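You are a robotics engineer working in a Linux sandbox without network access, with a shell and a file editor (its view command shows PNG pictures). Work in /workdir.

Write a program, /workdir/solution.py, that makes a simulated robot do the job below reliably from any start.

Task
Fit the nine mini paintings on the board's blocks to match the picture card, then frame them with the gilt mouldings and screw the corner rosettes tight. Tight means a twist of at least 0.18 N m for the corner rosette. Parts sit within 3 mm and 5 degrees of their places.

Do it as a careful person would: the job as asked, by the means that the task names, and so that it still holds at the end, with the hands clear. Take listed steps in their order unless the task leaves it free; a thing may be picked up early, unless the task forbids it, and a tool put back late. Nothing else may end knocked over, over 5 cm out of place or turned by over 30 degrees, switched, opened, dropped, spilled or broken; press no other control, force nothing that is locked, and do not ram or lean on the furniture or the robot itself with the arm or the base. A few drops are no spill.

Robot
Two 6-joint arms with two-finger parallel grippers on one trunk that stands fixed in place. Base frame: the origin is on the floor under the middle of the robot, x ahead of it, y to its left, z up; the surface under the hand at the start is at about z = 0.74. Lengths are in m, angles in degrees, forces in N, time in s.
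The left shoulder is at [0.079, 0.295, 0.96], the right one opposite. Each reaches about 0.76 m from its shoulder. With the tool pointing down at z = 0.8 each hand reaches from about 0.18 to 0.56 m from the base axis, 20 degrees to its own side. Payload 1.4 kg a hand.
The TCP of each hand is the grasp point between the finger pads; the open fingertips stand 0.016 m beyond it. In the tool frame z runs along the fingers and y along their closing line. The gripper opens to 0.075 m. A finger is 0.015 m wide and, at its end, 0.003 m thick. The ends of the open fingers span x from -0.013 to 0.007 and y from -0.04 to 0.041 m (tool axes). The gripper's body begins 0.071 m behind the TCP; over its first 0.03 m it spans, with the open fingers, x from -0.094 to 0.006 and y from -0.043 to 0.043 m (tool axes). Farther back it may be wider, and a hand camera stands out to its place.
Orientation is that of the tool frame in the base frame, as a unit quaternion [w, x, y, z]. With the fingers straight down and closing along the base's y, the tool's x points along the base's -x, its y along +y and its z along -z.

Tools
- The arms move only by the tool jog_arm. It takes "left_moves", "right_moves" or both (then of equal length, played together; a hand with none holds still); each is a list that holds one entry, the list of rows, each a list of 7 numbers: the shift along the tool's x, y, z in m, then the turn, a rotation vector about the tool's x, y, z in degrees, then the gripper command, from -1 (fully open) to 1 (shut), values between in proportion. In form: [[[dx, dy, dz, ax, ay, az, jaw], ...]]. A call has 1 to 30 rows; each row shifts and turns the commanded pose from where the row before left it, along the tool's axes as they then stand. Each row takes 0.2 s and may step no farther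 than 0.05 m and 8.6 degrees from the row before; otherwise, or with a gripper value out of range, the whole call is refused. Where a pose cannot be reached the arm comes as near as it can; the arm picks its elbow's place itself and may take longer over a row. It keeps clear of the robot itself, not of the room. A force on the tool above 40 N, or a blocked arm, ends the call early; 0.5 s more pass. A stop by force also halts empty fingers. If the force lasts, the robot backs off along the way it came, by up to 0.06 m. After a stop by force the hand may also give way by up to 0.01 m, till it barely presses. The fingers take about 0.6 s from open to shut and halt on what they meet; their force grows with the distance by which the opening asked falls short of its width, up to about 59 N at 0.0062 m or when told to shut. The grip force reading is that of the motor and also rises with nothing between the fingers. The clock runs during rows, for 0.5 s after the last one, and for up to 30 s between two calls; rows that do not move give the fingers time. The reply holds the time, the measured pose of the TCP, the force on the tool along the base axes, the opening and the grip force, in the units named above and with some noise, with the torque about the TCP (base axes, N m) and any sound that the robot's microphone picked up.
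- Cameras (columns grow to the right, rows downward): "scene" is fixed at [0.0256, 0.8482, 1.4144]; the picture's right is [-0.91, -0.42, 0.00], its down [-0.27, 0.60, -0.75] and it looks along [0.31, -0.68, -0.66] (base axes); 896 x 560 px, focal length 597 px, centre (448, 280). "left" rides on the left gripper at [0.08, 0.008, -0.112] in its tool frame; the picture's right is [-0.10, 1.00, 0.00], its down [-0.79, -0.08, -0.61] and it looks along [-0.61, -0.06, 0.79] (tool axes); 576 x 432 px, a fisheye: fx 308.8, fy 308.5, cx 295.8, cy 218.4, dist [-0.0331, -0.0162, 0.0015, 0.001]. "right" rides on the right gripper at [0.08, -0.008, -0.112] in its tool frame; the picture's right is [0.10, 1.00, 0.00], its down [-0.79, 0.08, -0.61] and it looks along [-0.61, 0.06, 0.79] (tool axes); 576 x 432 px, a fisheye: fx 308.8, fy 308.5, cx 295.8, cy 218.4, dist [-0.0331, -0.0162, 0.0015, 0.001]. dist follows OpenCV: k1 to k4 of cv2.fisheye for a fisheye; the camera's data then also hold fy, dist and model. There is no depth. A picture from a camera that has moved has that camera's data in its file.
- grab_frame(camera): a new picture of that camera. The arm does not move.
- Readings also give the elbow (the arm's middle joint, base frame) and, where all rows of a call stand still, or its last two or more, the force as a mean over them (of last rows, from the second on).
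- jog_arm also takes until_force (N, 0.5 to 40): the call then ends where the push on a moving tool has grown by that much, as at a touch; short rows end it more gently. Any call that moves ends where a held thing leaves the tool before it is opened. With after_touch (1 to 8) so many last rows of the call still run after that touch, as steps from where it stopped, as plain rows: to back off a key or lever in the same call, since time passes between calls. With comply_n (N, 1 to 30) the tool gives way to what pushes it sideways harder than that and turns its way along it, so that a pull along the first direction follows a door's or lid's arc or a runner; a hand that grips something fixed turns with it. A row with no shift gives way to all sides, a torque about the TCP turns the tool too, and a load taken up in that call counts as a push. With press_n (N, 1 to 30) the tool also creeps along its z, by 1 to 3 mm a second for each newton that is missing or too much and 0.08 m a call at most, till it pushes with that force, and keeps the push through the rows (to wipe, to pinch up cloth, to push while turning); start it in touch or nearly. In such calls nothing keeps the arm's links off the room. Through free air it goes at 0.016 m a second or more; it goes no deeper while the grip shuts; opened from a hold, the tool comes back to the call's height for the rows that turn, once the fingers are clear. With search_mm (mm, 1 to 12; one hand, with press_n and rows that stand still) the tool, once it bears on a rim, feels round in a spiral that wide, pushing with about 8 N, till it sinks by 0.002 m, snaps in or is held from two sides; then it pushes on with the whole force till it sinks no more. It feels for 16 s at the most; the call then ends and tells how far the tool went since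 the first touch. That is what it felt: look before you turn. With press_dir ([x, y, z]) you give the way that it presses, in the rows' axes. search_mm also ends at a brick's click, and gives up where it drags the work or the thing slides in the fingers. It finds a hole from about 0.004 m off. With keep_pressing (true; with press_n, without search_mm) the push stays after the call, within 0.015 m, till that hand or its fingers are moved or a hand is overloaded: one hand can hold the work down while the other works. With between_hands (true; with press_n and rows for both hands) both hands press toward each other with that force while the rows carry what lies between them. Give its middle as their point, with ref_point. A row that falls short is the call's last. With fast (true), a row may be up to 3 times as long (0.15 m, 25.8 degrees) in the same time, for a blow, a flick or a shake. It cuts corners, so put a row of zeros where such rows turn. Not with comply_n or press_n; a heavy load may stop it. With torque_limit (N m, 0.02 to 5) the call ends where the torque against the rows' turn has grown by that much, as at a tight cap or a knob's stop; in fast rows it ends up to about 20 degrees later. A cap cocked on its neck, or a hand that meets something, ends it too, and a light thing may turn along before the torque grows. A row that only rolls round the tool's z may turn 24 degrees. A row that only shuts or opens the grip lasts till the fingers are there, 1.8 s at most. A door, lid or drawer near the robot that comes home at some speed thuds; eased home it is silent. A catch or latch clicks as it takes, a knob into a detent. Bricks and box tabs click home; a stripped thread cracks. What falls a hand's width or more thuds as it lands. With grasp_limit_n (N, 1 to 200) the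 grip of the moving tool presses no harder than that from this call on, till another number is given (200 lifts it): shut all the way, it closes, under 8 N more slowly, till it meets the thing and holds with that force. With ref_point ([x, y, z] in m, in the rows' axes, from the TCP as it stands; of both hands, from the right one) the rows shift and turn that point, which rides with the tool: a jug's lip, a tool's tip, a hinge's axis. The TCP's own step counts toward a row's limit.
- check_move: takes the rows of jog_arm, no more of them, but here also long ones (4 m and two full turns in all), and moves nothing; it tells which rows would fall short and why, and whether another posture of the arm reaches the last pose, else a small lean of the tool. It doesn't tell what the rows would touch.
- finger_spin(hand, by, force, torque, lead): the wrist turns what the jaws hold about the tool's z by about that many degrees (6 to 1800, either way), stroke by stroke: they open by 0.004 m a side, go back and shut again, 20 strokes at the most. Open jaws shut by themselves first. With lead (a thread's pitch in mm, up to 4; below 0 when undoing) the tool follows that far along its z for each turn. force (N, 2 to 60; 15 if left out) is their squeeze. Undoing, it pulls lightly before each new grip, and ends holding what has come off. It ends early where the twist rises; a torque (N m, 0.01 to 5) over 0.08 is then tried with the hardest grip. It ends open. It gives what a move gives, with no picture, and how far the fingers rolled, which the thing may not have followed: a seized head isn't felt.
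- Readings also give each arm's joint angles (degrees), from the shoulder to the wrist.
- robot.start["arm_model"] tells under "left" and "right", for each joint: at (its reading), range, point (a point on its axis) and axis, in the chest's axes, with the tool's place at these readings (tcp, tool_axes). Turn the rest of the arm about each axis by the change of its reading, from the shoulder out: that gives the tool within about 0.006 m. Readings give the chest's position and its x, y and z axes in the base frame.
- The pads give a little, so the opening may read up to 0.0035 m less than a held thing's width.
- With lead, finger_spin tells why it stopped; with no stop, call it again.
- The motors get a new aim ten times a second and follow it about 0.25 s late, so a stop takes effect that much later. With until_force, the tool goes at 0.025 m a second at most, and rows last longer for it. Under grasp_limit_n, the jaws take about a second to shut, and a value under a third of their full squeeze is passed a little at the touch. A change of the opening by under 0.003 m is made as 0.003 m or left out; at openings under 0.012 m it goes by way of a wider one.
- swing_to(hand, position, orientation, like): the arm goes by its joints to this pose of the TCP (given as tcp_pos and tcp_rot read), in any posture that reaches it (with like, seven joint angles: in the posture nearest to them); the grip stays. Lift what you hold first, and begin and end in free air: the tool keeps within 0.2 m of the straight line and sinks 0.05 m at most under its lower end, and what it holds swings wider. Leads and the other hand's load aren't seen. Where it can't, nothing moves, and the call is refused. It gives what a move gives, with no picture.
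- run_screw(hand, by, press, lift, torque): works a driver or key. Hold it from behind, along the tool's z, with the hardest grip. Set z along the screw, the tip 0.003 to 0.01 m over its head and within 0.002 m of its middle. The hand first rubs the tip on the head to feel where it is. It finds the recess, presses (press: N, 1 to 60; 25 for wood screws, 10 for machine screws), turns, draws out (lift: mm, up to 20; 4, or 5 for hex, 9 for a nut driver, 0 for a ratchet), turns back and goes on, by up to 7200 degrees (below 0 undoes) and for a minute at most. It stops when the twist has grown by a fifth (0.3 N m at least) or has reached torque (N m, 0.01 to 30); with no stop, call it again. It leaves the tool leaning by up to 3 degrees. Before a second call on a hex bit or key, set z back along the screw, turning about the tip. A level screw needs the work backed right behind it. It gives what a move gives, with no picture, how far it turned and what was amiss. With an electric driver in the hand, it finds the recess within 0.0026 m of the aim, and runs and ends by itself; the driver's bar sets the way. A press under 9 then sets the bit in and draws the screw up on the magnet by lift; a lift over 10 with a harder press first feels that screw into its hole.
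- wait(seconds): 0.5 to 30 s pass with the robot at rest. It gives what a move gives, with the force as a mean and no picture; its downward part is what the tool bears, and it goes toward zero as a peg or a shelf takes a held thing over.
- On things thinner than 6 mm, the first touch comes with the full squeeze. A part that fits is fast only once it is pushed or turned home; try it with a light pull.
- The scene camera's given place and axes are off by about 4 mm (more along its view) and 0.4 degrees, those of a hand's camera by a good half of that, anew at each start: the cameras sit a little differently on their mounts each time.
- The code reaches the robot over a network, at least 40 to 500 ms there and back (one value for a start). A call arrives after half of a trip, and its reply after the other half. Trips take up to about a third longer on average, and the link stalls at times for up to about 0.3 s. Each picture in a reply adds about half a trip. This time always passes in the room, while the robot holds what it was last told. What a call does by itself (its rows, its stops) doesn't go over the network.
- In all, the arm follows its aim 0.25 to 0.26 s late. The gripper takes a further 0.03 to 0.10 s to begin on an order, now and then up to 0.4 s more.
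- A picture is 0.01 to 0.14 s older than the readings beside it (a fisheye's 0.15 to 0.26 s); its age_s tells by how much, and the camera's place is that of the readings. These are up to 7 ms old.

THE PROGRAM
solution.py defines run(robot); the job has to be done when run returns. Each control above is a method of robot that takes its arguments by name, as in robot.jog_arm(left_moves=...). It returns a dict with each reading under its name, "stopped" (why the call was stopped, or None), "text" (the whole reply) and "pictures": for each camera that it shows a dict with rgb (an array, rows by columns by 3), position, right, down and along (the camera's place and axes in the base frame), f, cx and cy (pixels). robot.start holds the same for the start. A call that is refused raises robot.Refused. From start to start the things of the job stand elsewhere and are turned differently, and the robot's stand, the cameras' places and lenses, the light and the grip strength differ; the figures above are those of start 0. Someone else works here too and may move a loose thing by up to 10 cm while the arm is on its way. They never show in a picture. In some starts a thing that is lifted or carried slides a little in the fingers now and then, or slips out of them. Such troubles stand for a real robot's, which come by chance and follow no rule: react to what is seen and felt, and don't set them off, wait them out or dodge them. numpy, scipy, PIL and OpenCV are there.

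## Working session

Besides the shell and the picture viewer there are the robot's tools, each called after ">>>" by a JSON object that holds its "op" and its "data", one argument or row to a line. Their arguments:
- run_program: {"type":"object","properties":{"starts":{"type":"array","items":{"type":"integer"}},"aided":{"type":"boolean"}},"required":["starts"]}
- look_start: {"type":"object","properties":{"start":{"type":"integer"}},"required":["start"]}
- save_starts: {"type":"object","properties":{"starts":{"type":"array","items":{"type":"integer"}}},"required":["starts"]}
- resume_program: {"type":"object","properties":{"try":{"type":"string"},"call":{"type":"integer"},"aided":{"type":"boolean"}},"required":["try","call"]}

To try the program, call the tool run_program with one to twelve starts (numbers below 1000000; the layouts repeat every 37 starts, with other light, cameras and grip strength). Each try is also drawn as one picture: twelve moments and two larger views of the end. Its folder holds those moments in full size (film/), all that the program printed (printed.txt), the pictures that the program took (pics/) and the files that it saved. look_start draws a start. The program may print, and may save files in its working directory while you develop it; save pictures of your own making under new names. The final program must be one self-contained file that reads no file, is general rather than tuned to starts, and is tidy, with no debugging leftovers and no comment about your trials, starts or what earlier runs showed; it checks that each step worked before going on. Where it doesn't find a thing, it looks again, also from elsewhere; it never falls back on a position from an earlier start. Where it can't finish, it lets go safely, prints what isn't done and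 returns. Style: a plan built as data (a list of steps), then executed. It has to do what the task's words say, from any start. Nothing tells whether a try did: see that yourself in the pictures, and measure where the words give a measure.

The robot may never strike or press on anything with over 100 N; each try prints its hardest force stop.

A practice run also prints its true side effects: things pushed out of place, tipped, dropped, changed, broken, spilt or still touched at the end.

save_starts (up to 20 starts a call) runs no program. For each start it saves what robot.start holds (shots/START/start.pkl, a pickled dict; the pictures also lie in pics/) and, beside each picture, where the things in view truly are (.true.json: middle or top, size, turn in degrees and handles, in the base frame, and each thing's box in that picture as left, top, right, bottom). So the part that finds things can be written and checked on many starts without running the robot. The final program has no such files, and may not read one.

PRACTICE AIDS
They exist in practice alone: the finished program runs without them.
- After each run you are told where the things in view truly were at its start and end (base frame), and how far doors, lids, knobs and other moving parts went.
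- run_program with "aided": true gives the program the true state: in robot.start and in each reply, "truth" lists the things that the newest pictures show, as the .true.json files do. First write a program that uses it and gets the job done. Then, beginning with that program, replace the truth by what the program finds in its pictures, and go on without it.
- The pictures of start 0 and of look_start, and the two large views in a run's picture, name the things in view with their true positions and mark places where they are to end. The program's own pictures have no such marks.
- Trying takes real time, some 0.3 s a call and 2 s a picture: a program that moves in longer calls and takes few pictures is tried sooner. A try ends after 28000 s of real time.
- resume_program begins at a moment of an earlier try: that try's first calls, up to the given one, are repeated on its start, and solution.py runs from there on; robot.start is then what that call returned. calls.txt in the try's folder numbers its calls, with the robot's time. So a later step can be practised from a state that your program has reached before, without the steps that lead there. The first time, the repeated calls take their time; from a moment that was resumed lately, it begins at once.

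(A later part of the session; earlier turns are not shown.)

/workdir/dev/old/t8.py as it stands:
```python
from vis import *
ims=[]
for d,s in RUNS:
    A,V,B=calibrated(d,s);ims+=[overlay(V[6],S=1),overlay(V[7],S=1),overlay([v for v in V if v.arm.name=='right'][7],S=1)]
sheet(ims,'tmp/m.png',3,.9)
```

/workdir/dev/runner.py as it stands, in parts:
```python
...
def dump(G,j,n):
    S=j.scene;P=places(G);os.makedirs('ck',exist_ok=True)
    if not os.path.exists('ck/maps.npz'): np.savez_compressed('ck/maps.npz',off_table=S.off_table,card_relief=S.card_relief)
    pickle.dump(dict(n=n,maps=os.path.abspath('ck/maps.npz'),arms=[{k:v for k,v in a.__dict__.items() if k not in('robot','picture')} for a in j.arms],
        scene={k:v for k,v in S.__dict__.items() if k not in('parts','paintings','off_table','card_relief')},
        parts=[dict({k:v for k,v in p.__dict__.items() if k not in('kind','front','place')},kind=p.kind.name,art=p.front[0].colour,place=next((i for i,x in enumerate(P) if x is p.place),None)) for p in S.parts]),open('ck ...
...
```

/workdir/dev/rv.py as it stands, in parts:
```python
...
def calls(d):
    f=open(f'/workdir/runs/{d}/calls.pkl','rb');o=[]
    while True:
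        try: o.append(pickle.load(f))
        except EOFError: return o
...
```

```bash
cd /workdir; cat dev/runner.py dev/build.py dev/p_exp.py; cat dev/rv.py; cat dev/t7.py; cat dev/tr.sh; ls runs | tail -20
```

```text
"""dev wrapper: traces skills, logs calls, writes checkpoints. Used as: solution.py = source + 'from runner import wrap; run=wrap(globals())'"""
import pickle,time,os,json,traceback,functools,sys
import numpy as np
np.set_printoptions(precision=1,suppress=True,linewidth=220)
class Stop(Exception): pass
class Rec:
    def __init__(s,robot,n=0):
        s.robot=robot;s.start=robot.start;s.Refused=robot.Refused;s.n=n;s.clock=0;s.f=open('calls.pkl','wb');s.pics=0;s.truth=robot.start.get('truth');s.last=robot.start
    def __getattr__(s,name):
        if name.startswith('__'): raise AttributeError(name)
        def f(**k):
            s.n+=1;r=getattr(s.robot,name)(**k);rr={a:b for a,b in r.items() if a!='pictures'};s.clock=r.get('clock',s.clock)
            if name=='grab_frame': s.pics+=1
            else: s.last=r
            if 'truth' in r: s.truth=r['truth']
            pickle.dump((s.n,name,k,rr),s.f);s.f.flush()
            if r.get('stopped') or any('sound' in a or 'reach' in a for a in r) or name in('finger_spin',): s.log('  !',name,r['text'].replace('\n',' | ')[:700] if name=='finger_spin' else [(a,r[a]) for a in r if a=='stopped' or 'sound' in a or 'reach' in a])
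            return r
        return f
def wrap_run(G,resume=None,patch=None):
    def run(robot):
        np=G['np'];inv=np.linalg.inv;MM=.001;DEG=np.pi/180;out=open('trace.txt','w');t0=time.time();depth=[0]
        R=Rec(robot)
        def log(*a): print('%4d %6.1f'%(R.n,R.clock),' '*depth[0],*a,file=out,flush=True)
        R.log=log;G['log']=log
        fmt=G['fmt']=lambda T:np.round(G['step_of'](T)/([MM]*3+[DEG]*3),1)
        def desc(T): return '(%.3f %.3f %.3f h%.0f t%.0f)'%(*T[:3,3],G['yaw_of'](T)/DEG,np.degrees(np.arcsin(T[2,0]))*1)
        def hook(cls,name,after=None,before=None):
            o=getattr(cls,name)
            def f(*a,**k):
                if before: log(name,*before(*a,**k));depth[0]+=1
                try: r=o(*a,**k)
                finally:
                    if before: depth[0]-=1
                if after: log(name,*after(r,*a,**k))
                return r
            setattr(cls,name,f)
        Job,Scene,Arm,View=G['Job'],G['Scene'],G['Arm'],G['View']
        ofit=G['fit_within'];last=[None]
        def fit(*a,**k): last[0]=ofit(*a,**k);return last[0]
        G['fit_within']=fit;q=lambda:'n%d s%.2f'%(last[0].count,last[0].support)
        os.makedirs('views',exist_ok=True);olook=Job.look
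        def look(s,a):
            v=olook(s,a);v.n=R.n
            pickle.dump(dict(arm=a.name,joints=a.joints,gap=a.gap,cal=a.calibration,frame=a.frame,mount=a.given_mount,load=a.load if a.held else None,held=s.scene.parts.index(a.held) if a.held else None,board=s.scene.board,
                parts=[(p.pose,p.place) for p in s.scene.parts],lens={k:x for k,x in v.lens.items() if k!='rgb'},png=G['cv2'].imencode('.png',v.lens['rgb'])[1]),open('views/%d.pkl'%R.n,'wb'))
            return v
        Job.look=look
        hook(Job,'take',before=lambda s,h:(h.arm.name,h.part.kind.name,s.scene.parts.index(h.part),'from',desc(h.source@h.grasp),'to',desc(h.target@h.grasp),'final' if h.final else 'stage','e%.1f'%h.effort))
        hook(Job,'lower',after=lambda r,s,a,h,w:(fmt(inv(h)@a.hand),r));hook(Job,'grasp',after=lambda r,s,a,h,w,l:('gap',a.gap))
        LL=[];osl=Job.see_load
        def see_load(s,v):
            r=osl(s,v);LL[:]=[fmt(v.arm.load)[[0,2]],'p%.1f'%(np.arctan2(v.arm.load[0,2],v.arm.load[2,2])/DEG),q().split()[1]] if r else ['-']
            if sys._getframe(1).f_code.co_name!='see_work': log('see_load',*LL)
            return r
        Job.see_load=see_load
        hook(Job,'see_work',after=lambda r,s,a:(fmt(inv(min(G['PAINTING_PLACES'] if a.held.kind.name=='painting' else G['MOULDING_PLACES'] if a.held.kind.name=='moulding' else G['ROSETTE_PLACES'],key=lambda p:np.linalg.norm((p-r)[:2,3])))@r),'B',fmt(s.scene.board)[[0,1,5]],q(),'F',a.force,'L',*LL))
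        hook(Job,'steer',before=lambda *a,**k:());hook(Job,'is_fast',after=lambda r,s,a:(r,'Fz',a.force[2],'z%.1f'%((inv(s.scene.board)@a.hand@a.load)[2,3]/MM-33.5)));hook(Job,'touch',after=lambda r,s,a,p:('%.1f'%((r-(s.scene.board@p)[2,3])/MM),'kin',fmt(inv(s.hand_for(a,p))@a.hand)[:3],'Fz',a.force[2]))
        hook(Job,'lay_down',before=lambda s,a,T:(desc(T),))
        hook(Job,'find',before=lambda s,p:(p.kind.name,))
        hook(Job,'slide_board',before=lambda s,g:(desc(s.scene.board),desc(g)),after=lambda r,s,g:(desc(s.scene.board),))
        hook(Arm,'haul',before=lambda a,g:(desc(a.hand),'to',desc(g)),after=lambda r,a,g:(fmt(inv(g)@a.hand),'gap',a.gap))
        osend=Arm.send
        def send(a,aims,**k):
            r=osend(a,aims,**k)
            if sys._getframe(1).f_code.co_name=='haul': log('step',desc(a.hand),'lean%.1f'%(G['lean_of'](a.hand)/DEG),'F',a.force,'gap',a.gap)
            return r
        Arm.send=send
        hook(Job,'push',before=lambda s,p,c,l:(p.kind.name,desc(p.pose),desc(c),'%.2f'%l),after=lambda r,s,p,c,l:(None if p.pose is None else desc(p.pose),))
        hook(Job,'turn_over',before=lambda s,p:(p.kind.name,desc(p.pose)),after=lambda r,s,p:(None if p.pose is None else desc(p.pose),p.face_down))
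        hook(Job,'tip_over',before=lambda s,p:(desc(p[0]),))
        hook(Job,'get_to_know',after=lambda r,s,a:(a.name,desc(r[1]),a.fingertips is not None,a.calibration/([DEG]*6+[MM]*3+[DEG]*2+[MM]*3+[DEG]*3)))
        hook(Job,'survey',after=lambda r,s:([None if p.pose is None else desc(p.pose) for p in s.scene.parts],))
        hook(Job,'nudge',before=lambda s,p,x,pl:('%.2f'%x,pl));hook(Job,'stroke',after=lambda r,s,a,h,gently:(r,'z%.1f'%((inv(s.scene.board)@a.hand)[2,3]/MM),'turned %.0f'%((G['yaw_of'](inv(a.hand)@h[0])/DEG+30)%360-30),'T',a.torque[2],'F',a.force,'gap',a.gap))
        hook(Job,'look_at',after=lambda r,s,p:(r.arm.name,desc(r.hand),'eye',fmt(inv(p.pose)@r.camera)[:3].round(),q()))
        hook(Scene,'gaps',after=lambda r,s,v,p:(None if r is None else r/MM,q()))
        hook(Scene,'sits',after=lambda r,s,v,p:(r,fmt(inv(s.board@p.place)@last[0].pose),q(),'B',fmt(s.board)[[0,1,2,5]]))
        osight=Scene.sight
        def sight(s,v,p,g,*a,**k):
            r=osight(s,v,p,g,*a,**k)
            if sys._getframe(1).f_code.co_name not in('<listcomp>','identify','see_load','sits'): log(' sight',p.kind.name,*(('OK',fmt(inv(g)@r.pose),'n%d s%.2f'%(r.count,r.support)) if r else ('FAIL',fmt(inv(g)@last[0].pose),q())))
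            return r
        Scene.sight=sight
        if resume: R.start=pickle.load(open('/workdir/shots/0/start.pkl','rb'))
        job=Job(R)
        if resume:
            ck=pickle.load(open(resume(robot) if callable(resume) else resume,'rb'));R.n=ck['n'];restore(G,job,ck)
        if resume: dump(G,job,R.n)
        oatt=G['attempt'];bad=[];LIMIT=G.setdefault('LIMIT',[22])
        def attempt(j,name,action):
            if j.scene.parts and not any(a.held for a in j.arms): dump(G,j,R.n)
            if len(bad)>LIMIT[0] and name not in('recover','clear the hands'): raise Stop()
            log('=====',name,'real %.0f cpu %.0f'%(time.time()-t0,time.process_time()))
            def act():
                try: action()
                except (G['Setback'],R.Refused) as e: log('SETBACK',repr(e));bad.append(e);depth[0]=0;raise
            return oatt(j,name,act)
        G['attempt']=attempt;G['Job']=lambda r:job;G['JobClass']=Job
        try:
            if patch: patch(G,job,R)
            G['plain_run'](R)
        except Stop: log('STOPPED');print('dev stop')
        except Exception: log(traceback.format_exc());print(traceback.format_exc()[-900:])
        log('END real %.0f cpu %.0f pics %d'%(time.time()-t0,time.process_time(),R.pics))
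    return run
def places(G): return G['PAINTING_PLACES']+G['MOULDING_PLACES']+G['ROSETTE_PLACES']
def dump(G,j,n):
    S=j.scene;P=places(G);os.makedirs('ck',exist_ok=True)
    if not os.path.exists('ck/maps.npz'): np.savez_compressed('ck/maps.npz',off_table=S.off_table,card_relief=S.card_relief)
    pickle.dump(dict(n=n,maps=os.path.abspath('ck/maps.npz'),arms=[{k:v for k,v in a.__dict__.items() if k not in('robot','picture')} for a in j.arms],
        scene={k:v for k,v in S.__dict__.items() if k not in('parts','paintings','off_table','card_relief')},
        parts=[dict({k:v for k,v in p.__dict__.items() if k not in('kind','front','place')},kind=p.kind.name,art=p.front[0].colour,place=next((i for i,x in enumerate(P) if x is p.place),None)) for p in S.parts]),open('ck/%d.pkl'%n,'wb'))
def restore(G,j,ck):
    S=j.scene;P=places(G);S.__dict__.update(ck['scene']);S.__dict__.update(np.load(ck['maps']));S.parts=[]
    for a,d in zip(j.arms,ck['arms']): a.__dict__.update(d)
    for d in ck['parts']:
        d=dict(d);k=d.pop('kind').upper();art=d.pop('art');pl=d.pop('place')
        p=G['Part'](G[k],G['painting_shape'](art) if k=='PAINTING' else G[k+'_SHAPE']);p.__dict__.update(d);p.place=None if pl is None else P[pl];S.parts.append(p)
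    S.paintings=S.parts[:9]
    if S.board_home is None: S.board_home=G['upright'](.50,.03,.74,.3)
    if S.working_pose is None and G.get('WANT_WP',True):
        ps,S.parts=S.parts,[];S.working_pose=j.room().working_pose();S.parts=ps
"""build.py [dev [resume_ck] [patch_module]]"""
import sys;sys.path.insert(0,'/workdir/dev')
from lab import source
s=source();a=sys.argv[1:]
if a:
    ck=a[1] if len(a)>1 and a[1]!='-' else None;pm=a[2] if len(a)>2 else None
    s+=f"\n\nimport sys;sys.path.insert(0,'/workdir/dev')\nimport runner\nplain_run=run\n"+(f"from {pm} import patch\n" if pm else "patch=None\n")+f"run=runner.wrap_run(globals(),{ck!r},patch)\n"
open('/workdir/solution.py','w').write(s);compile(s,'s','exec');print(len(s.splitlines()),'lines')
import os
def patch(G,job,R):
    np=G['np'];S=job.scene;log=G['log']
    start=int(os.getcwd().split('start')[-1])
    if start<1000: return
    def att(n,f):
        ok=G['attempt'](job,n,f)
        if not ok: G['attempt'](job,'recover',job.recover)
        return ok
    def flips(R):
        v=start//37%4
        job.survey();src=open('/workdir/src/h_job.py').read();src=src[src.index('    def turn_over'):src.index('    def fetch')]
        src=src.replace('grasp_limit_n=5','grasp_limit_n=%d'%(5,10,3,5)[v])
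        if v==3: src=src.replace('(20, 0, -10), (10, -10, -8)','(20, 4, -14), (10, -6, -7)')
        exec('class Var:\n'+src,G)
        near=lambda p:np.hypot(p.pose[0,3]-.4,abs(p.pose[1,3])-.35)
        p=min(S.loose(G['ROSETTE']),key=near)
        while R.clock<600:
            if p.pose is None: att('find',lambda:job.find(p));log('FOUND',p.pose is not None,p.face_down);continue
            was=p.face_down
            att('turn',lambda:G['Var'].turn_over(job,p))
            log('FLIP v%d'%v,was,'->',None if p.pose is None else p.face_down)
    G['plain_run']=flips
"""replay helpers for traced runs"""
import sys; sys.path.insert(0,'/workdir/dev')
from lab import *
load(globals())
import runner
WANT_WP=False
START=pickle.load(open('/workdir/shots/0/start.pkl','rb'))
class Rb: start=START
def calls(d):
    f=open(f'/workdir/runs/{d}/calls.pkl','rb');o=[]
    while True:
        try: o.append(pickle.load(f))
        except EOFError: return o
def fmt(T): return np.round(step_of(T)/([MM]*3+[DEG]*3),1)
def job_at(d,n):
    import os
    ks=sorted(int(f[:-4]) for f in os.listdir(f'/workdir/runs/{d}/ck') if f.endswith('pkl'));k=max([x for x in ks if x<=n] or ks[:1])
    j=Job(Rb);runner.restore(globals(),j,pickle.load(open(f'/workdir/runs/{d}/ck/{k}.pkl','rb')));return j
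def view_at(d,n,j=None):
    j=j or job_at(d,n);r=pickle.load(open(f'/workdir/runs/{d}/views/{n}.pkl','rb'));a=j.arms[r['arm']=='right']
    a.joints,a.gap,a.calibration,a.frame,a.given_mount,a.load=r['joints'],r['gap'],r['cal'],r['frame'],r['mount'],r['load']
    if 'slack' in r: a.slack=r['slack']
    P=runner.places(globals());j.scene.board=r['board']
    for p,(T,pl) in zip(j.scene.parts,r['parts']): p.pose=T;p.place=None if pl is None else next(x for x in P if np.allclose(x,pl))
    a.held=None if r['held'] is None else j.scene.parts[r['held']]
    return j,View(a,dict(r['lens'],rgb=cv2.imdecode(r['png'],1)))
def overlay(v,items=(),S=2,clear=None,crop=None):
    im=cv2.resize(v.lens['rgb'],None,fx=S,fy=S,interpolation=cv2.INTER_CUBIC)
    cs,_=cv2.findContours(cv2.resize(v.clear if clear is None else clear,None,fx=S,fy=S),cv2.RETR_LIST,cv2.CHAIN_APPROX_NONE);cv2.drawContours(im,cs,-1,(255,0,255),1)
    for sh,T in items:
        P=visible_edges(sh,apply(inv(T),place_of(v.camera)))[0]
        for u in (v.pixels(apply(T,P))+.5)*S-.5: cv2.circle(im,tuple(np.round(u*16).astype(int)),12,(0,255,0),-1,cv2.LINE_AA,4)
    if crop is not None:
        c=np.round(v.pixels(np.array(crop[0]))*S).astype(int);h=int(crop[1]*S);im=cv2.copyMakeBorder(im,h,h,h,h,0);c=np.clip(c,0,[int(576*S),int(432*S)]);im=im[c[1]:c[1]+2*h,c[0]:c[0]+2*h]
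    return im
def show(d,ns,cols=2,S=1.3,crop=None):
    ims=[]
    for n in ns:
        j,v=view_at(d,n);it=[(BOARD+j.scene.shape_of(j.scene.fitted()),j.scene.board)]+[(p.shape,p.pose) for p in j.scene.loose() if p.pose is not None]
        if v.arm.held: it.append((v.arm.held.shape,v.hand@v.arm.load))
        im=overlay(v,it,S,crop=crop and (place_of(v.hand),crop));cv2.putText(im,str(n),(5,20),0,.7,(255,255,0),2);ims.append(im)
    sheet(ims,'/workdir/tmp/a.png',cols)
def probe_im(v,shape,T,clear,S=3,win=2.5):
    p=Probes(v,shape,T,clear,8);off,st=p.nearest(win);P,O,_=visible_edges(shape,apply(inv(T),place_of(v.camera)));U=v.pixels(apply(T,P))
    im=cv2.resize(v.lens['rgb'],None,fx=S,fy=S,interpolation=cv2.INTER_CUBIC)
    for u,o,s,ok in zip(U,off,st,p.usable):
        if ok: cv2.circle(im,tuple(np.round(((u+.5)*S-.5)*16).astype(int)),16,(0,255,0) if abs(o)<1 and s>.4 else (255,0,0) if s<=.4 else (0,255,255) if o>0 else (255,0,255),-1,cv2.LINE_AA,4)
    U=U[p.usable];lo=np.maximum((U.min(0)-15)*S,0).astype(int);hi=((U.max(0)+15)*S).astype(int);return im[lo[1]:hi[1],lo[0]:hi[0]]
if __name__=='__main__':
    a=sys.argv;show(a[1],[int(x) for x in a[2].split(',')],int(a[3]) if len(a)>3 else 2,float(a[4]) if len(a)>4 else 1.3,int(a[5]) if len(a)>5 else None)
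from rv import *
import sys,os
def survey_views(d):
    j=job_at(d,0);ns=sorted(int(f[:-4]) for f in os.listdir(f'/workdir/runs/{d}/views'));n0=min(int(f[:-4]) for f in os.listdir(f'/workdir/runs/{d}/ck') if f.endswith('pkl'))
    ns=[n for n in ns if n<=n0];vs=[]
    for n in ns[:8]+ns[15:23]:
        r=pickle.load(open(f'/workdir/runs/{d}/views/{n}.pkl','rb'));a=j.arms[r['arm']=='right'];a.joints,a.gap=r['joints'],r['gap'];v=View(a,dict(r['lens'],rgb=cv2.imdecode(r['png'],1)));v.n=n;vs.append(v)
    return j,vs
if __name__=='__main__':
  for d in sys.argv[1:]:
    j,vs=survey_views(d);S=j.scene;th=[t for t in [r for n,_,_,r in calls(d) if n==vs[-1].n][0]['truth']];al={}
    for n,_,_,r in calls(d):
        if n<=vs[-1].n:
            for t in r.get('truth',[]):
                if 'mould' in t['name']: al[tuple(np.round(t['centre'][:2],2))]=t
    ms=[p for p in S.parts if p.kind is MOULDING];part=ms[0];known=[p.pose for p in ms if p.pose is not None]
    for p in ms: p.pose=None
    for t in al.values():
        if any(norm(T[:2,3]-t['centre'][:2])<.03 for T in known): continue
        T=upright(*t['centre'][:2],TABLE,(t['yaw']+180)*DEG);print(d,t['centre'],t['yaw'])
        for v in vs[8:]:
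            if v.shows(apply(T,part.shape[0].hull)).mean()<.3: continue
            middle = place_of(v.camera) - 0.5 * (v.camera[2, 3] - TABLE) * v.hand[:3, 2] / v.hand[2, 2]
            m=[x for x in search(v,[part.pattern()],shift(*middle[:2],TABLE+.01),(.26,.26),np.multiply(MOULDING.yaws,DEG),6,S.unhidden(v)) if norm((x[2]-T)[:2,3])<.06]
            o=[]
            for ang in (0,180):
                f=S.sight(v,part,T@turn(Z,ang*DEG),6*MM)
                g=f and fit(v,MITRES,f.pose,(1*MM,1e-4,1e-4,1e-4),S.unhidden(v,part,True))
                o.append(f and (f.count,round(f.support,2),g.count,round(g.support,2)))
            print('  ',v.n,'shown %.2f'%v.shows(apply(T,part.shape[0].hull)).mean(),[(round(x[0],2),fmt(inv(T)@x[2])[[0,1,5]]) for x in m][:1],o)
#!/bin/bash
# tr.sh RUN FROM TO : compact trace
awk -v a=${2:-0} -v b=${3:-99999} '$1>=a && $1<=b' /workdir/runs/$1/trace.txt | sed -E 's/^ *([0-9]+) +[0-9.]+ /\1/; s/ +/ /g; s/\[ /[/g; s/ \]/]/g; s/ real [0-9]+ cpu [0-9]+//' | cut -c1-${4:-150}
034_start83
034_start9
035_start0
035_start1037
035_start1074
035_start1111
035_start1148
035_start3
035_start4
035_start5
035_start7
035_start8
036_start1074
037_start1074
038_start1037
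038_start1074
038_start1111
038_start1148
039_start2008
039_start2009
```

```bash
cd /workdir; cat src/f_scene.py
```

```text
# ---------------------------------------------------------------------------------------- scene

GRAIN = 2 * MM
GRID_X, GRID_Y = np.meshgrid(np.arange(550) * GRAIN, np.arange(-450, 451) * GRAIN)


@dataclass(eq=False)
class Part:
    """A part, its pose while it lies at a known spot, and where it was last known to be.
    Once it is fitted, its place is the pose in the board's frame where it belongs."""
    kind: Kind
    front: list
    pose: np.ndarray = None
    last_known: np.ndarray = None
    place: np.ndarray = None
    face_down: bool = False
    checked: bool = False
    tight: bool = False

    @property
    def shape(self):
        return BACKS[self.kind] if self.face_down else self.front

    @property
    def hull(self):
        return apply(self.pose, self.shape[0].hull)

    @property
    def looks(self):
        return self.shape if self.place is None else {MOULDING: LAID_MOULDING, ROSETTE: SET_ROSETTE}.get(self.kind, self.shape)

    def pattern(self):
        return Pattern(self.shape, 2 * MM if self.kind is ROSETTE else 2.5 * MM, 3)

    def lose(self, near=None):
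        self.last_known, self.pose, self.place = self.pose if near is None else near, None, None
        self.checked = self.tight = False


def cells_of(points):
    """The columns and rows of the scene's maps at which points lie."""
    cells = np.round(points[..., :2] / GRAIN).astype(np.int32) + np.int32([0, len(GRID_X) // 2])
    return np.clip(cells, 0, np.int32(GRID_X.shape[::-1]) - 1)


def at(chart, points):
    cells = cells_of(points)
    return chart[cells[..., 1], cells[..., 0]]


def blank():
    return np.zeros(GRID_X.shape, np.float32)


def paint(chart, points, value):
    return cv2.fillConvexPoly(chart, cv2.convexHull(cells_of(points)), float(value))


def widened(chart, by):
    size = 2 * round(by / GRAIN) + 1
    return cv2.dilate(chart, cv2.getStructuringElement(cv2.MORPH_ELLIPSE, (size, size)))


def blueness_in(view, height, clear):
    """A map of how blue a view shows the points at some height, and a map of where it shows them."""
    pixels, eye = view.pixels(np.dstack([GRID_X, GRID_Y, height + 0 * GRID_X])), place_of(view.camera)
    return (np.log(sample(view.rgb, pixels) + 8) @ np.float32([-1, 0, 1]),
            (sample(clear, pixels) > 0) & (np.hypot(GRID_X - eye[0], GRID_Y - eye[1]) < 0.6))


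def search_card(view):
    """The rough pose of the framed picture on the card."""
    pattern = Pattern(CARD, 4 * MM, 3)
    planes = [upright(x, 0, TABLE, yaw * DEG - QUARTER) @ CARD_STAND for x in np.arange(0.5, 0.9, 0.025) for yaw in (-9, 0, 9)]
    return max((search(view, [pattern], plane, (0.45, 0.02), [0])[0] for plane in planes), key=lambda match: match[0])[2]


def sight_card(view, guess):
    """The pose of the framed picture on the card near a guess, or None."""
    found = fit(view, CARD, guess, (6 * MM, 12 * MM, 4 * DEG, 2 * DEG))
    found = fit(view, CARD, found.pose, (3 * MM, 8 * MM, 2 * DEG, 1 * DEG))
    return found.pose if found.count > 200 and found.support > 0.8 else None


def read_artworks(views, card):
    """The card's nine artworks, each from the nearest view that shows it whole."""
    sightings, arts = [(view, sight_card(view, card)) for view in views], []
    for row, column in CELLS:
        tiles = [(view, pose @ shift(-column * TILE_PITCH, row * TILE_PITCH)) for view, pose in sightings if pose is not None]
        tiles.sort(key=lambda tile: norm(place_of(tile[0].camera) - place_of(tile[1])))
        faces = [view.flatten(tile, TILE_HALF, TILE_HALF / 20) for view, tile in tiles]
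        arts += [rgb for rgb, usable in faces if usable.mean() > 0.98][:1]
    return arts


def fit_mitres(view, pose, spread, clear):
    """Fits only the ends of a moulding, which may lie farther along it by some spread."""
    return fit_within(view, MITRES, pose, np.diag([spread, 0.5 * MM, 1e-4, 1e-4, 1e-4, 1e-4]), clear)


def shows_face(view, part, pose):
    """Whether a part shows the side that it is taken to: a rosette its red gem or its dark hole, a painting its plain back."""
    def colours(outline, height):
        points = apply(pose, np.c_[outline, [height] * len(outline)])
        return (sample(view.rgb, view.pixels(points)[None])[0] + 8)[view.shows(points) | ~view.shows(points).any()]
    if part.kind is not ROSETTE:
        return not part.face_down or (np.log(colours(np.vstack([disc(0.02, 24), disc(8 * MM, 8)]), 0.012)) @ OPPONENT)[:, 1:].std(0).max() < 0.04
    hole, gem, rim = (np.median(colours(disc(radius, 12), 0.012), 0) for radius in (1.5 * MM, 3.3 * MM, 0.011))
    is_red = gem[0] / rim[0] > 1.12 * gem[1] / rim[1]
    return not is_red and hole[0] < 0.72 * rim[0] if part.face_down else is_red


class Scene:
    """What is known of the table: where the card, the board and the parts are."""

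    def __init__(self):
        self.board = self.board_home = self.working_pose = None
        self.paintings, self.parts = [], []
        self.off_table = blank()
        self.card_relief = np.float32(np.clip((GRID_X - 0.54) * np.tan(60 * DEG), 0, 0.29))  # until the card is found

    def loose(self, kind=None):
        return [part for part in self.parts if part.place is None and kind in (None, part.kind)]

    def strays(self):
        """The loose parts that lie on the board."""
        return [part for part in self.loose() if part.pose is not None and self.over_board(part.pose)]

    def fitted(self, kind=None):
        return [part for part in self.parts if part.place is not None and kind in (None, part.kind)]

    def is_complete(self):
        return not self.loose() and all(part.tight for part in self.fitted(ROSETTE))

    def rosettes_on(self, place):
        """The rosettes that are fitted over the ends of a moulding's place."""
        return [part for part in self.fitted(ROSETTE) if miss(part.place, place)[0] < 0.15]

    def clamped_ends(self, moulding):
        tight = [place_of(part.place) for part in self.fitted(ROSETTE) if part.tight]
        return np.array([any(norm(end - place) < 0.05 for place in tight) for end in apply(moulding.place, MOULDING_ENDS)])

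    def place_near(self, part):
        """The free place that a loose part has all but reached, or None."""
        places = {MOULDING: MOULDING_PLACES, ROSETTE: ROSETTE_PLACES}.get(part.kind) or [PAINTING_PLACES[self.paintings.index(part)]]
        for place in places:
            aside, above, angle = miss(part.pose, self.board @ place)
            if not self.part_at(place) and aside < 8 * MM and above < 5 * MM and (part.kind is ROSETTE or angle < 6 * DEG):
                return place
        return None

    def doubt_all(self):
        for part in self.parts:
            part.checked = False

    def part_at(self, place):
        return next((part for part in self.parts if part.place is place), None)

    def set_card(self, card):
        foot = levelled(card @ shift(0, -0.154))
        across, behind, _ = np.moveaxis(apply(inv(foot), np.dstack([GRID_X, GRID_Y, 0 * GRID_X])), -1, 0)
        self.card_relief = np.float32(np.clip((behind + 0.008) * np.tan(60 * DEG), 0, 0.29) * (abs(across - 0.06) < 0.23))

    def set_board(self, board):
        """Takes in a new pose of the board; what lies on it has gone along."""
        for part in self.parts:
            if part.pose is not None and self.over_board(part.pose):
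                part.pose = board @ inv(self.board) @ part.pose
        self.board = board

    def over_board(self, pose):
        return bool(BOARD[0].covers(place_of(inv(self.board) @ pose)[:2], 5 * MM))

    def set_table(self, views):
        """Finds the table's top: the patch around the board that has the colour next to the board."""
        blueness, shown = map(np.array, zip(*(blueness_in(view, TABLE, view.clear) for view in views)))
        count = shown.sum(0)
        blueness = (blueness * shown).sum(0) / (count + 1e-6)
        board = paint(blank(), apply(self.board, BOARD[0].hull), 1)
        usual = np.median(blueness[(widened(board, 0.06) > widened(board, 0.02)) & (count > 0)])
        blue = cv2.morphologyEx(np.uint8((blueness > usual - 0.18) & (count > 0)), cv2.MORPH_OPEN, np.ones((9, 9)))
        _, patches = cv2.connectedComponents(blue | np.uint8(widened(board, 0.03)))
        top = (patches == at(patches, place_of(self.board))) & (blue > 0)
        top &= GRID_X > np.median(top.argmax(1)[top.any(1)]) * GRAIN - 4 * MM
        self.off_table = cv2.fillConvexPoly(blank() + 1, cv2.convexHull(np.int32(np.argwhere(top)[:, ::-1])), 0)

    def search_standing(self, views):
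        """Where most views show something unknown standing on the table (x across it), or None."""
        open_table, votes, count = widened(self.off_table + self.card_relief, 0.01) == 0, blank(), blank()
        for view in views:
            blueness, shown = blueness_in(view, TABLE + 0.012, self.unhidden(view, None, True))
            shown &= open_table
            if shown.any():
                votes += shown & (blueness < np.median(blueness[shown]) - 0.3)
                count += shown
        _, patches = cv2.connectedComponents(np.uint8((votes >= 3) & (votes > 0.7 * count)))
        sizes = np.bincount(patches.ravel())
        sizes[patches[widened(np.float32(~open_table), GRAIN) > 0]] = 0
        if sizes.max() < 20:
            return None
        points = np.dstack([GRID_X, GRID_Y])[patches == sizes.argmax()]
        across = np.linalg.eigh(np.cov(points.T))[1][:, 0]
        return upright(*points.mean(0), TABLE, np.arctan2(*across[::-1]))

    def relief(self, without=None):
        """A map of how high things stand over the table."""
        bodies = [] if self.board is None else [apply(self.board, prism.hull) for prism in BOARD + STUDS]
        bodies += [part.hull for part in self.parts if part is not without and part.pose is not None]
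        heights = blank()
        for points in sorted(bodies, key=lambda points: points[:, 2].max()):
            paint(heights, points, points[:, 2].max() - TABLE)
        return np.maximum(heights, self.card_relief)

    def unhidden(self, view, without=None, beside_board=False):
        """The usable pixels of a view, less those that other loose parts or rosettes, the hand's load and perhaps the board cover."""
        hulls = [part.hull for part in self.parts if part is not without and part.pose is not None
                 and (part.place is None or part.kind is ROSETTE or beside_board)]
        if view.arm.held not in (None, without):
            hulls.append(apply(view.hand @ view.arm.load, view.arm.held.shape[0].hull))
        return view.without(hulls + [apply(self.board, BOARD[0].hull)] * beside_board)

    def shape_of(self, parts):
        """Some fitted parts as one shape, in the board's frame."""
        return [prism.moved(levelled(inv(self.board) @ part.pose)) for part in parts for prism in part.looks]

    def sight_board(self, view, spread=3 * MM, guess=None):
        """Measures the board anew in a view; loose mouldings guide the fit only roughly. Returns whether that worked."""
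        guess = self.board if guess is None else guess
        guess, clear = upright(*place_of(guess)[:2], TABLE, yaw_of(guess)), self.unhidden(view)
        shape, height, lean = BOARD + self.shape_of(self.fitted()), 2 * MM, 0.4 * DEG
        firm = shape
        if self.fitted(MOULDING):
            firm, height, lean = self.shape_of(self.fitted(PAINTING)), 0.4 * MM, 0.12 * DEG
        found = fit(view, shape, guess, (spread, height, lean, spread * 5), clear)
        found = fit(view, firm, found.pose, (1.2 * MM, height, lean, 0.4 * DEG), clear)
        good = found.count >= 60 and found.support > 0.6
        if good:
            self.set_board(found.pose)
        return good

    def search_board(self, view):
        """Searches a view for the board around its last place. Returns whether it was found."""
        pattern = Pattern(BOARD + self.shape_of(self.fitted()), 3 * MM, 4)
        score, _, pose = search(view, [pattern], self.board @ shift(z=BLOCK_TOP), (0.14, 0.14), np.arange(-40, 41, 4) * DEG)[0]
        return score > 0.25 and self.sight_board(view, 5 * MM, pose @ shift(z=-BLOCK_TOP))

    def sight(self, view, part, guess, spread=5 * MM, height=1.5 * MM, lean=0.3 * DEG):
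        """Measures a part near a guess. Returns its fit if the picture bears it out, else None."""
        clear = self.unhidden(view, part, not self.over_board(guess))
        twist = 1e-4 if part.kind is ROSETTE else spread / norm(part.shape[0].outline[0])
        rough = fit(view, part.shape, guess, (spread, height, lean, twist), clear).pose
        if part.kind is MOULDING:
            rough = max((fit_mitres(view, rough @ shift(along), 8 * MM, clear) for along in (0, -0.02, 0.02)), key=lambda found: found.count).pose
        found = fit(view, part.shape, rough, (1.5 * MM, height, lean, min(twist, 1 * DEG)), clear)
        return found if found.count >= 30 and found.support >= 0.65 and found.pose[2, 3] > TABLE - 0.011 else None

    def sits(self, view, part):
        """Whether a view shows a fitted painting on its block, or a rosette far enough down its stud."""
        place = self.board @ part.place
        if part.kind is PAINTING:
            found = self.sight(view, part, place, 2 * MM, 2 * MM, 1.5 * DEG)
            good = found and self.recognise(view, found) is part and np.less(miss(found.pose, place), (2.2 * MM, 2.5 * MM, 3 * DEG)).all()
        else:
            spread = np.diag([1 * MM, 1 * MM, 4 * MM, 1e-3, 1e-3, 1e-3])
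            found = fit_within(view, GEM, place @ shift(z=-5 * MM), spread, view.clear)
            aside, above, _ = miss(found.pose, place)
            good = found.support > 0.65 and shows_face(view, part, found.pose) and aside < 2.5 * MM and above < (SEATED + 3 * MM if part.tight else 0)
        if good:
            part.pose = found.pose
        return bool(good)

    def gaps(self, view, part):
        """How far outward of its place each end of a laid moulding lies, or None. It goes by
        the paintings and by the edge that the moulding turns away from the camera."""
        clear = view.without([rosette.hull for rosette in self.fitted(ROSETTE)])
        board = fit(view, self.shape_of(self.fitted(PAINTING)), self.board, (1.5 * MM, 1.5 * MM, 0.3 * DEG, 0.5 * DEG), clear).pose
        place = board @ part.place
        edge = INNER_EDGE if place_of(inv(place) @ view.camera)[Y] > 0 else OUTER_EDGE
        found = fit(view, edge, place, (3 * MM, 1e-5, 1e-5, 1.2 * DEG), clear)
        if found.count < 35 or found.support < 0.7:
            return None
        part.pose = self.board @ inv(board) @ found.pose
        return apply(inv(place) @ found.pose, MOULDING_ENDS)[:, Y]

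    def recognise(self, view, found):
        """Which painting a fit shows, or None. It turns the fit upright."""
        scores = likeness(view, found.pose, [painting.front[0].colour for painting in self.paintings])
        index, quarters = np.unravel_index(scores.argmax(), scores.shape)
        found.pose = found.pose @ turn(Z, quarters * QUARTER)
        return self.paintings[index] if scores.max() > 0.6 else None

    def identify(self, view, part, guess, height, lean):
        """Like sight, but it also makes sure which painting it is, and which way round and up a part lies."""
        turns = {PAINTING: range(0, 90, 15), MOULDING: (0, 180), ROSETTE: (0,)}[part.kind]
        fits = [self.sight(view, part, guess @ turn(Z, angle * DEG), 4 * MM, height, lean) for angle in turns]
        fits = [found for found in fits if found and shows_face(view, part, found.pose)]
        if part.kind is MOULDING:
            clear = self.unhidden(view, part, not self.over_board(guess))
            fits = [fit_mitres(view, found.pose, 1 * MM, clear) for found in fits]
            fits = [found for found in fits if found.count >= 12 and found.support > 0.6]
        found = max(fits, key=lambda found: found.count, default=None)
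        if found and part.kind is PAINTING and self.recognise(view, found) is not (None if part.face_down else part):
            return None
        return found

    def search_parts(self, views, parts, anyhow=False):
        """Searches views for parts that lie flat on the table, or anyhow on top of something."""
        level, height, lean = (TABLE + 0.015, 8 * MM, 8 * DEG) if anyhow else (TABLE, 1.5 * MM, 0.3 * DEG)
        for kind, least in product((PAINTING, MOULDING, ROSETTE), (0.55, 0.3)):
            for view in views:
                wanted = [part for part in parts if part.kind is kind and part.pose is None]
                models = wanted if kind is PAINTING else wanted[:1]
                middle = place_of(view.camera) - 0.5 * (view.camera[2, 3] - TABLE) * view.hand[:3, 2] / view.hand[2, 2]
                matches = search(view, [model.pattern() for model in models], shift(*middle[:2], level + 0.01), (0.26, 0.26),
                                 np.multiply(kind.yaws, DEG), 1 if kind is PAINTING else 6, self.unhidden(view)) if models else []
                for score, index, pose in matches:
                    part = wanted[index] if kind is PAINTING else next((part for part in wanted if part.pose is None), None)
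                    if part and score > least and not self.taken(pose, kind) and (anyhow or not self.over_board(pose)):
                        found = self.identify(view, part, pose @ shift(z=-0.01), height, lean)
                        if found and not self.taken(found.pose, kind):
                            part.pose = found.pose
                            self.refine(views, part, height, lean)

    def review(self, view):
        """Measures the board and the loose parts that should be in plain sight, and searches for those that are gone."""
        if view.shows(place_of(self.board)[None]).all() and view.steepness(self.board) > 0.5:
            self.sight_board(view, 6 * MM)
        for part in self.loose():
            if part.pose is not None and view.shows(part.hull).all() and view.steepness(part.pose) > 0.5:
                found = self.sight(view, part, part.pose, 4 * MM, 2 * MM, 1 * DEG)
                if found:
                    part.pose = found.pose
                else:
                    part.lose()
        for face_down, anyhow in product((False, True), repeat=2):
            lost = [part for part in self.loose() if part.pose is None and (part.kind in BACKS or not face_down)]
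            for part in lost:
                part.face_down = face_down
            self.search_parts([view], lost, anyhow)

    def refine(self, views, part, height, lean):
        """Measures a part again in the view that shows it best."""
        def worth(view):
            return view.shows(part.hull).mean() ** 3 * view.steepness(part.pose) / norm(place_of(view.camera) - place_of(part.pose))
        found = self.identify(max(views, key=worth), part, part.pose, height, lean)
        if found:
            part.pose = found.pose

    def taken(self, pose, kind):
        """Whether this spot is off the table, or the card, another loose part or a fitted part of this kind is there."""
        return at(self.card_relief + self.off_table, place_of(pose)) > 0.02 or any(
            part.shape[0].covers(place_of(inv(part.pose) @ pose)[:2], 4 * MM)
            for part in self.parts if part.pose is not None and (part.place is None or part.kind is kind))
```

```bash
cd /workdir; cp -r src tmp/src_ctx10; cat > dev/p_survey.py <<'EOF'
import os
def patch(G,job,R):
    np=G['np'];S=job.scene;log=G['log']
    def only(R):
        for k in range(3):
            if G['attempt'](job,'survey',job.survey): break
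            G['attempt'](job,'recover',job.recover)
        print('surveys',k+1,'found',sum(p.pose is not None for p in S.parts))
        if S.parts:
            import runner;runner.dump(G,job,R.n)
    G['plain_run']=only
EOF
python dev/build.py dev - p_survey
```

```text
2068 lines
```

>>> {"op": "run_program", "data": {
  "starts": [2008],
  "aided": true
}}

```text
start 2008: the program ran to its end; ended at 412 s after 241 calls; force stops 0; side effects: none; picture: runs/040_start2008/film.png
truly, at the start (base frame, m): mounting board middle [0.489, -0.045, 0.757], turned 79.0 degrees; mini painting middle [0.463, 0.315, 0.746], turned -55.0 degrees; mini painting middle [0.367, 0.262, 0.746], turned 35.0 degrees; mini painting middle [0.689, 0.038, 0.746], turned -174.0 degrees; mini painting middle [0.722, 0.284, 0.746], turned -42.0 degrees; mini painting middle [0.349, 0.46, 0.746], turned -175.0 degrees; mini painting middle [0.351, 0.161, 0.746], turned 85.0 degrees; mini painting middle [0.586, 0.441, 0.746], turned -145.0 degrees; mini painting middle [0.549, 0.216, 0.746], turned -165.0 degrees; mini painting middle [0.477, 0.47, 0.746], turned -160.0 degrees; gilt moulding middle [0.485, -0.365, 0.747], turned -179.0 degrees; gilt moulding middle [0.448, -0.242, 0.747], turned -180.0 degrees; gilt moulding middle [0.454, -0.285, 0.747], turned -179.0 degrees; gilt moulding middle [0.425, -0.554, 0.747], turned -10.0 degrees; corner rosette middle [0.32, -0.479, 0.746], turned -111.0 degrees; corner rosette middle [0.315, -0.406, 0.746], turned 92.0 degrees
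truly, at the end (base frame, m): mounting board middle [0.489, -0.045, 0.757], turned 79.0 degrees; mini painting middle [0.463, 0.315, 0.746], turned -55.0 degrees; mini painting middle [0.367, 0.262, 0.746], turned 35.0 degrees; mini painting middle [0.689, 0.038, 0.746], turned -174.0 degrees; mini painting middle [0.722, 0.284, 0.746], turned -42.0 degrees; mini painting middle [0.351, 0.161, 0.746], turned 85.0 degrees; mini painting middle [0.586, 0.441, 0.746], turned -145.0 degrees; mini painting middle [0.549, 0.216, 0.746], turned -165.0 degrees; gilt moulding middle [0.485, -0.365, 0.747], turned -179.0 degrees; gilt moulding middle [0.448, -0.242, 0.747], turned -180.0 degrees; gilt moulding middle [0.454, -0.285, 0.747], turned -179.0 degrees; gilt moulding middle [0.425, -0.554, 0.747], turned -10.0 degrees; corner rosette middle [0.32, -0.479, 0.746], turned -111.0 degrees; corner rosette middle [0.315, -0.406, 0.746], turned 92.0 degrees; corner rosette middle [0.421, -0.469, 0.746], turned -95.0 degrees; corner rosette middle [0.523, -0.436, 0.746], turned 91.0 degrees
survey: stopped in row 9 (left hand): the arm was blocked; the commanded pose is now the measured one
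survey: stopped in row 9 (left hand): the arm was blocked; the commanded pose is now the measured one
survey: stopped in row 9 (left hand): the arm was blocked; the commanded pose is now the measured one
surveys 3 found 0
```

```bash
cd /workdir; cat runs/040_start2008/trace.txt | cut -c1-260; cat dev/t8.py; cd dev; python - <<'EOF'
from rv import *
C=calls('040_start2008')
for n,name,k,r in C:
    if r.get('stopped'):
        for m,nm,kk,rr in C[max(0,n-4):n+2]:
            if 'left_joint angles' in rr: print(m,nm,rr['left_joint angles'],rr['left_tcp_pos'],rr['left_wrist_force'],rr['right_tcp_pos'], len(kk.get('left_moves',[[]])[0]))
        print(r['text'][:900]);print()
EOF
```

```text
   0    0.0  ===== survey real 0 cpu 0
  35   58.0  get_to_know left (0.453 -0.053 0.740 h-12 t0) True [-0.   0.5  0.5  7.4  1.6 -1.  -0.  -0.  -2.2  0.7 -0.3  0.2 -1.8  2.1 -0.   0.   0. ]
  68  112.5  get_to_know right (0.491 -0.040 0.740 h-11 t0) True [ 0.   0.6  0.3 -0.8 -0.9  2.6 -0.   0.   2.9 -0.3 -0.6  2.1  1.4 -3.3 -0.1  0.   0.2]
  74  131.0    ! jog_arm [('stopped', 'stopped in row 9 (left hand): the arm was blocked; the commanded pose is now the measured one')]
  75  132.1  SETBACK Setback('stopped in row 9 (left hand): the arm was blocked; the commanded pose is now the measured one')
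  75  132.1  ===== recover real 99 cpu 15
  81  137.8  ===== survey real 102 cpu 15
 115  193.9  get_to_know left (0.452 -0.053 0.740 h-12 t0) True [ 0.   0.5  0.6  7.4  1.5 -0.8  0.   0.  -2.2  0.5 -0.3  0.1 -1.6  2.1 -0.1 -0.  -0. ]
 148  248.3  get_to_know right (0.491 -0.040 0.740 h-11 t0) True [ 0.   0.6  0.3 -0.9 -0.9  2.6  0.  -0.   2.8 -0.3 -0.6  2.1  1.6 -3.2 -0.1 -0.   0.2]
 154  266.8    ! jog_arm [('stopped', 'stopped in row 9 (left hand): the arm was blocked; the commanded pose is now the measured one')]
 155  267.9  SETBACK Setback('stopped in row 9 (left hand): the arm was blocked; the commanded pose is now the measured one')
 155  267.9  ===== recover real 201 cpu 30
 161  273.5  ===== survey real 203 cpu 30
 195  330.0  get_to_know left (0.452 -0.053 0.740 h-12 t0) True [ 0.   0.5  0.5  7.5  1.5 -0.8 -0.  -0.  -2.5  0.6 -0.3  0.1 -1.7  2.  -0.1  0.  -0. ]
 228  385.7  get_to_know right (0.491 -0.040 0.740 h-11 t0) True [ 0.   0.6  0.3 -0.8 -0.9  2.6 -0.   0.   2.6 -0.3 -0.6  2.1  1.5 -3.1 -0.1  0.   0.2]
 234  405.2    ! jog_arm [('stopped', 'stopped in row 9 (left hand): the arm was blocked; the commanded pose is now the measured one')]
 235  406.2  SETBACK Setback('stopped in row 9 (left hand): the arm was blocked; the commanded pose is now the measured one')
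 235  406.2  ===== recover real 303 cpu 47
 241  411.9  END real 306 cpu 47 pics 96
from rv import *
import sys
d=sys.argv[1];lo,hi=map(int,sys.argv[2:4])
for n,name,k,r in calls(d):
    if lo<=n<=hi and name!='grab_frame':
        arm='left' if 'left_moves' in k else 'right'
        print(n,name,len(k.get(arm+'_moves',[[]])[0]),{a:b for a,b in k.items() if 'moves' not in a},r[arm+'_tcp_pos'],r[arm+'_gripper_width'],r[arm+'_gripper_force'],r[arm+'_wrist_force'],r.get('stopped'))
72 jog_arm [29.4, 16.9, 0.0, 77.4, 36.9, 111.5, 21.1] [0.5138, 0.0967, 1.0688] [0.4, -0.4, 0.8] [0.1959, -0.4728, 0.9926] 7
74 jog_arm [44.1, 47.4, 0.0, 27.5, 60.2, 120.6, 33.3] [0.5147, -0.0516, 1.0726] [-0.9, 1.7, -1.4] [0.1964, -0.4729, 0.9927] 9
75 wait [44.1, 48.3, 0.0, 28.5, 60.8, 120.6, 33.3] [0.5136, -0.0504, 1.0561] [0.8, -0.2, -0.4] [0.1963, -0.4728, 0.9927] 0
76 wait [44.1, 48.3, 0.0, 28.4, 60.8, 120.6, 33.3] [0.5136, -0.0504, 1.0563] [0.1, 0.4, -0.5] [0.1963, -0.4728, 0.9927] 0
clock: 131.0
left_tcp_pos: [0.5147, -0.0516, 1.0726]
left_tcp_rot: [0.44, -0.016, 0.897, -0.041]
left_wrist_force: [-0.9, 1.7, -1.4]
left_mean force: [-1.33, 2.06, -0.9]
left_ft_torque: [-0.02, -0.02, -0.02]
left_gripper_width: 0.0749
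left_gripper_force: 0.0
left_joint angles: [44.1, 47.4, 0.0, 27.5, 60.2, 120.6, 33.3]
left_elbow: [0.2139, 0.1509, 1.1393]
right_tcp_pos: [0.1964, -0.4729, 0.9927]
right_tcp_rot: [-0.01, 0.364, 0.931, -0.005]
right_wrist_force: [-0.2, -0.3, -0.3]
right_mean force: [-0.33, 0.7, -0.41]
right_ft_torque: [0.03, 0.01, 0.02]
right_gripper_width: 0.0749
right_gripper_force: 0.0
right_joint angles: [-49.6, -1.2, 0.0, 103.0, 78.9, 91.1, -6.9]
right_elbow: [0.07, -0.311, 1.224]
left joints allow a turn about the tool's z of: [10.0, -80.0]
chest position: [-0.0001, 0.0001, 0.9599]
chest axes: [[1.0, 0.0, 0.0], [0.0, 1.0, 0.0], [0.0, 0.0, 1.0]]
stops so far: 1
stopped 

152 jog_arm [29.6, 17.2, 0.0, 76.4, 37.7, 111.3, 21.4] [0.5137, 0.0948, 1.0708] [0.5, -0.7, 1.6] [0.1974, -0.4739, 0.9931] 7
154 jog_arm [44.2, 47.7, 0.0, 29.8, 60.5, 120.8, 33.9] [0.5117, -0.0498, 1.0538] [-0.9, 0.5, -1.1] [0.1978, -0.4739, 0.9931] 9
155 wait [44.2, 47.5, 0.0, 28.8, 60.3, 120.8, 33.9] [0.5131, -0.0511, 1.0627] [-0.3, 0.4, -0.6] [0.1978, -0.4739, 0.9931] 0
156 wait [44.2, 47.5, 0.0, 28.8, 60.3, 120.8, 33.9] [0.5131, -0.0511, 1.0629] [-0.3, 0.5, -0.4] [0.1978, -0.4739, 0.9931] 0
clock: 266.8
left_tcp_pos: [0.5117, -0.0498, 1.0538]
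left_tcp_rot: [0.424, -0.013, 0.905, -0.025]
left_wrist_force: [-0.9, 0.5, -1.1]
left_mean force: [-1.84, 1.6, -1.26]
left_ft_torque: [0.03, 0.02, 0.0]
left_gripper_width: 0.0749
left_gripper_force: 0.1
left_joint angles: [44.2, 47.7, 0.0, 29.8, 60.5, 120.8, 33.9]
left_elbow: [0.214, 0.1497, 1.138]
right_tcp_pos: [0.1978, -0.4739, 0.9931]
right_tcp_rot: [-0.01, 0.365, 0.931, -0.007]
right_wrist_force: [-0.2, 0.6, -0.2]
right_mean force: [-0.19, 0.25, -0.15]
right_ft_torque: [-0.03, -0.01, -0.01]
right_gripper_width: 0.0749
right_gripper_force: 0.1
right_joint angles: [-49.4, -0.9, 0.0, 102.7, 78.8, 91.2, -6.6]
right_elbow: [0.0698, -0.3122, 1.2239]
left joints allow a turn about the tool's z of: [10.0, -80.0]
chest position: [-0.0001, 0.0001, 0.9599]
chest axes: [[1.0, 0.0, 0.0], [0.0, 1.0, 0.0], [0.0, 0.0, 1.0]]
stops so far: 2
stoppe

232 jog_arm [29.5, 17.1, 0.0, 76.7, 37.0, 111.3, 21.4] [0.5151, 0.095, 1.0717] [1.1, -0.3, 0.8] [0.197, -0.4731, 0.994] 7
234 jog_arm [44.2, 47.3, 0.0, 30.5, 60.4, 120.6, 33.8] [0.5107, -0.0491, 1.054] [-0.4, 1.1, -1.1] [0.1973, -0.473, 0.994] 9
235 wait [44.2, 47.3, 0.0, 29.8, 60.4, 120.6, 33.8] [0.5118, -0.0496, 1.0586] [-0.3, 1.1, -1.9] [0.1973, -0.473, 0.994] 0
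236 wait [44.2, 47.3, 0.0, 29.8, 60.4, 120.6, 33.8] [0.5118, -0.0496, 1.0588] [-1.3, 1.1, -0.8] [0.1973, -0.473, 0.994] 0
clock: 405.2
left_tcp_pos: [0.5107, -0.0491, 1.054]
left_tcp_rot: [0.422, -0.013, 0.906, -0.024]
left_wrist_force: [-0.4, 1.1, -1.1]
left_mean force: [-1.66, 1.75, -1.22]
left_ft_torque: [-0.01, -0.03, 0.02]
left_gripper_width: 0.0749
left_gripper_force: 0.1
left_joint angles: [44.2, 47.3, 0.0, 30.5, 60.4, 120.6, 33.8]
left_elbow: [0.213, 0.1509, 1.1389]
right_tcp_pos: [0.1973, -0.473, 0.994]
right_tcp_rot: [-0.01, 0.365, 0.931, -0.005]
right_wrist_force: [0.1, -0.6, -0.3]
right_mean force: [-0.11, 0.15, -0.15]
right_ft_torque: [0.0, -0.01, 0.02]
right_gripper_width: 0.0749
right_gripper_force: 0.1
right_joint angles: [-49.4, -0.9, 0.0, 102.5, 79.2, 91.1, -6.6]
right_elbow: [0.0701, -0.3122, 1.2239]
left joints allow a turn about the tool's z of: [10.0, -80.0]
chest position: [-0.0001, 0.0001, 0.9599]
chest axes: [[1.0, 0.0, 0.0], [0.0, 1.0, 0.0], [0.0, 0.0, 1.0]]
stops so far: 3
stopped
```

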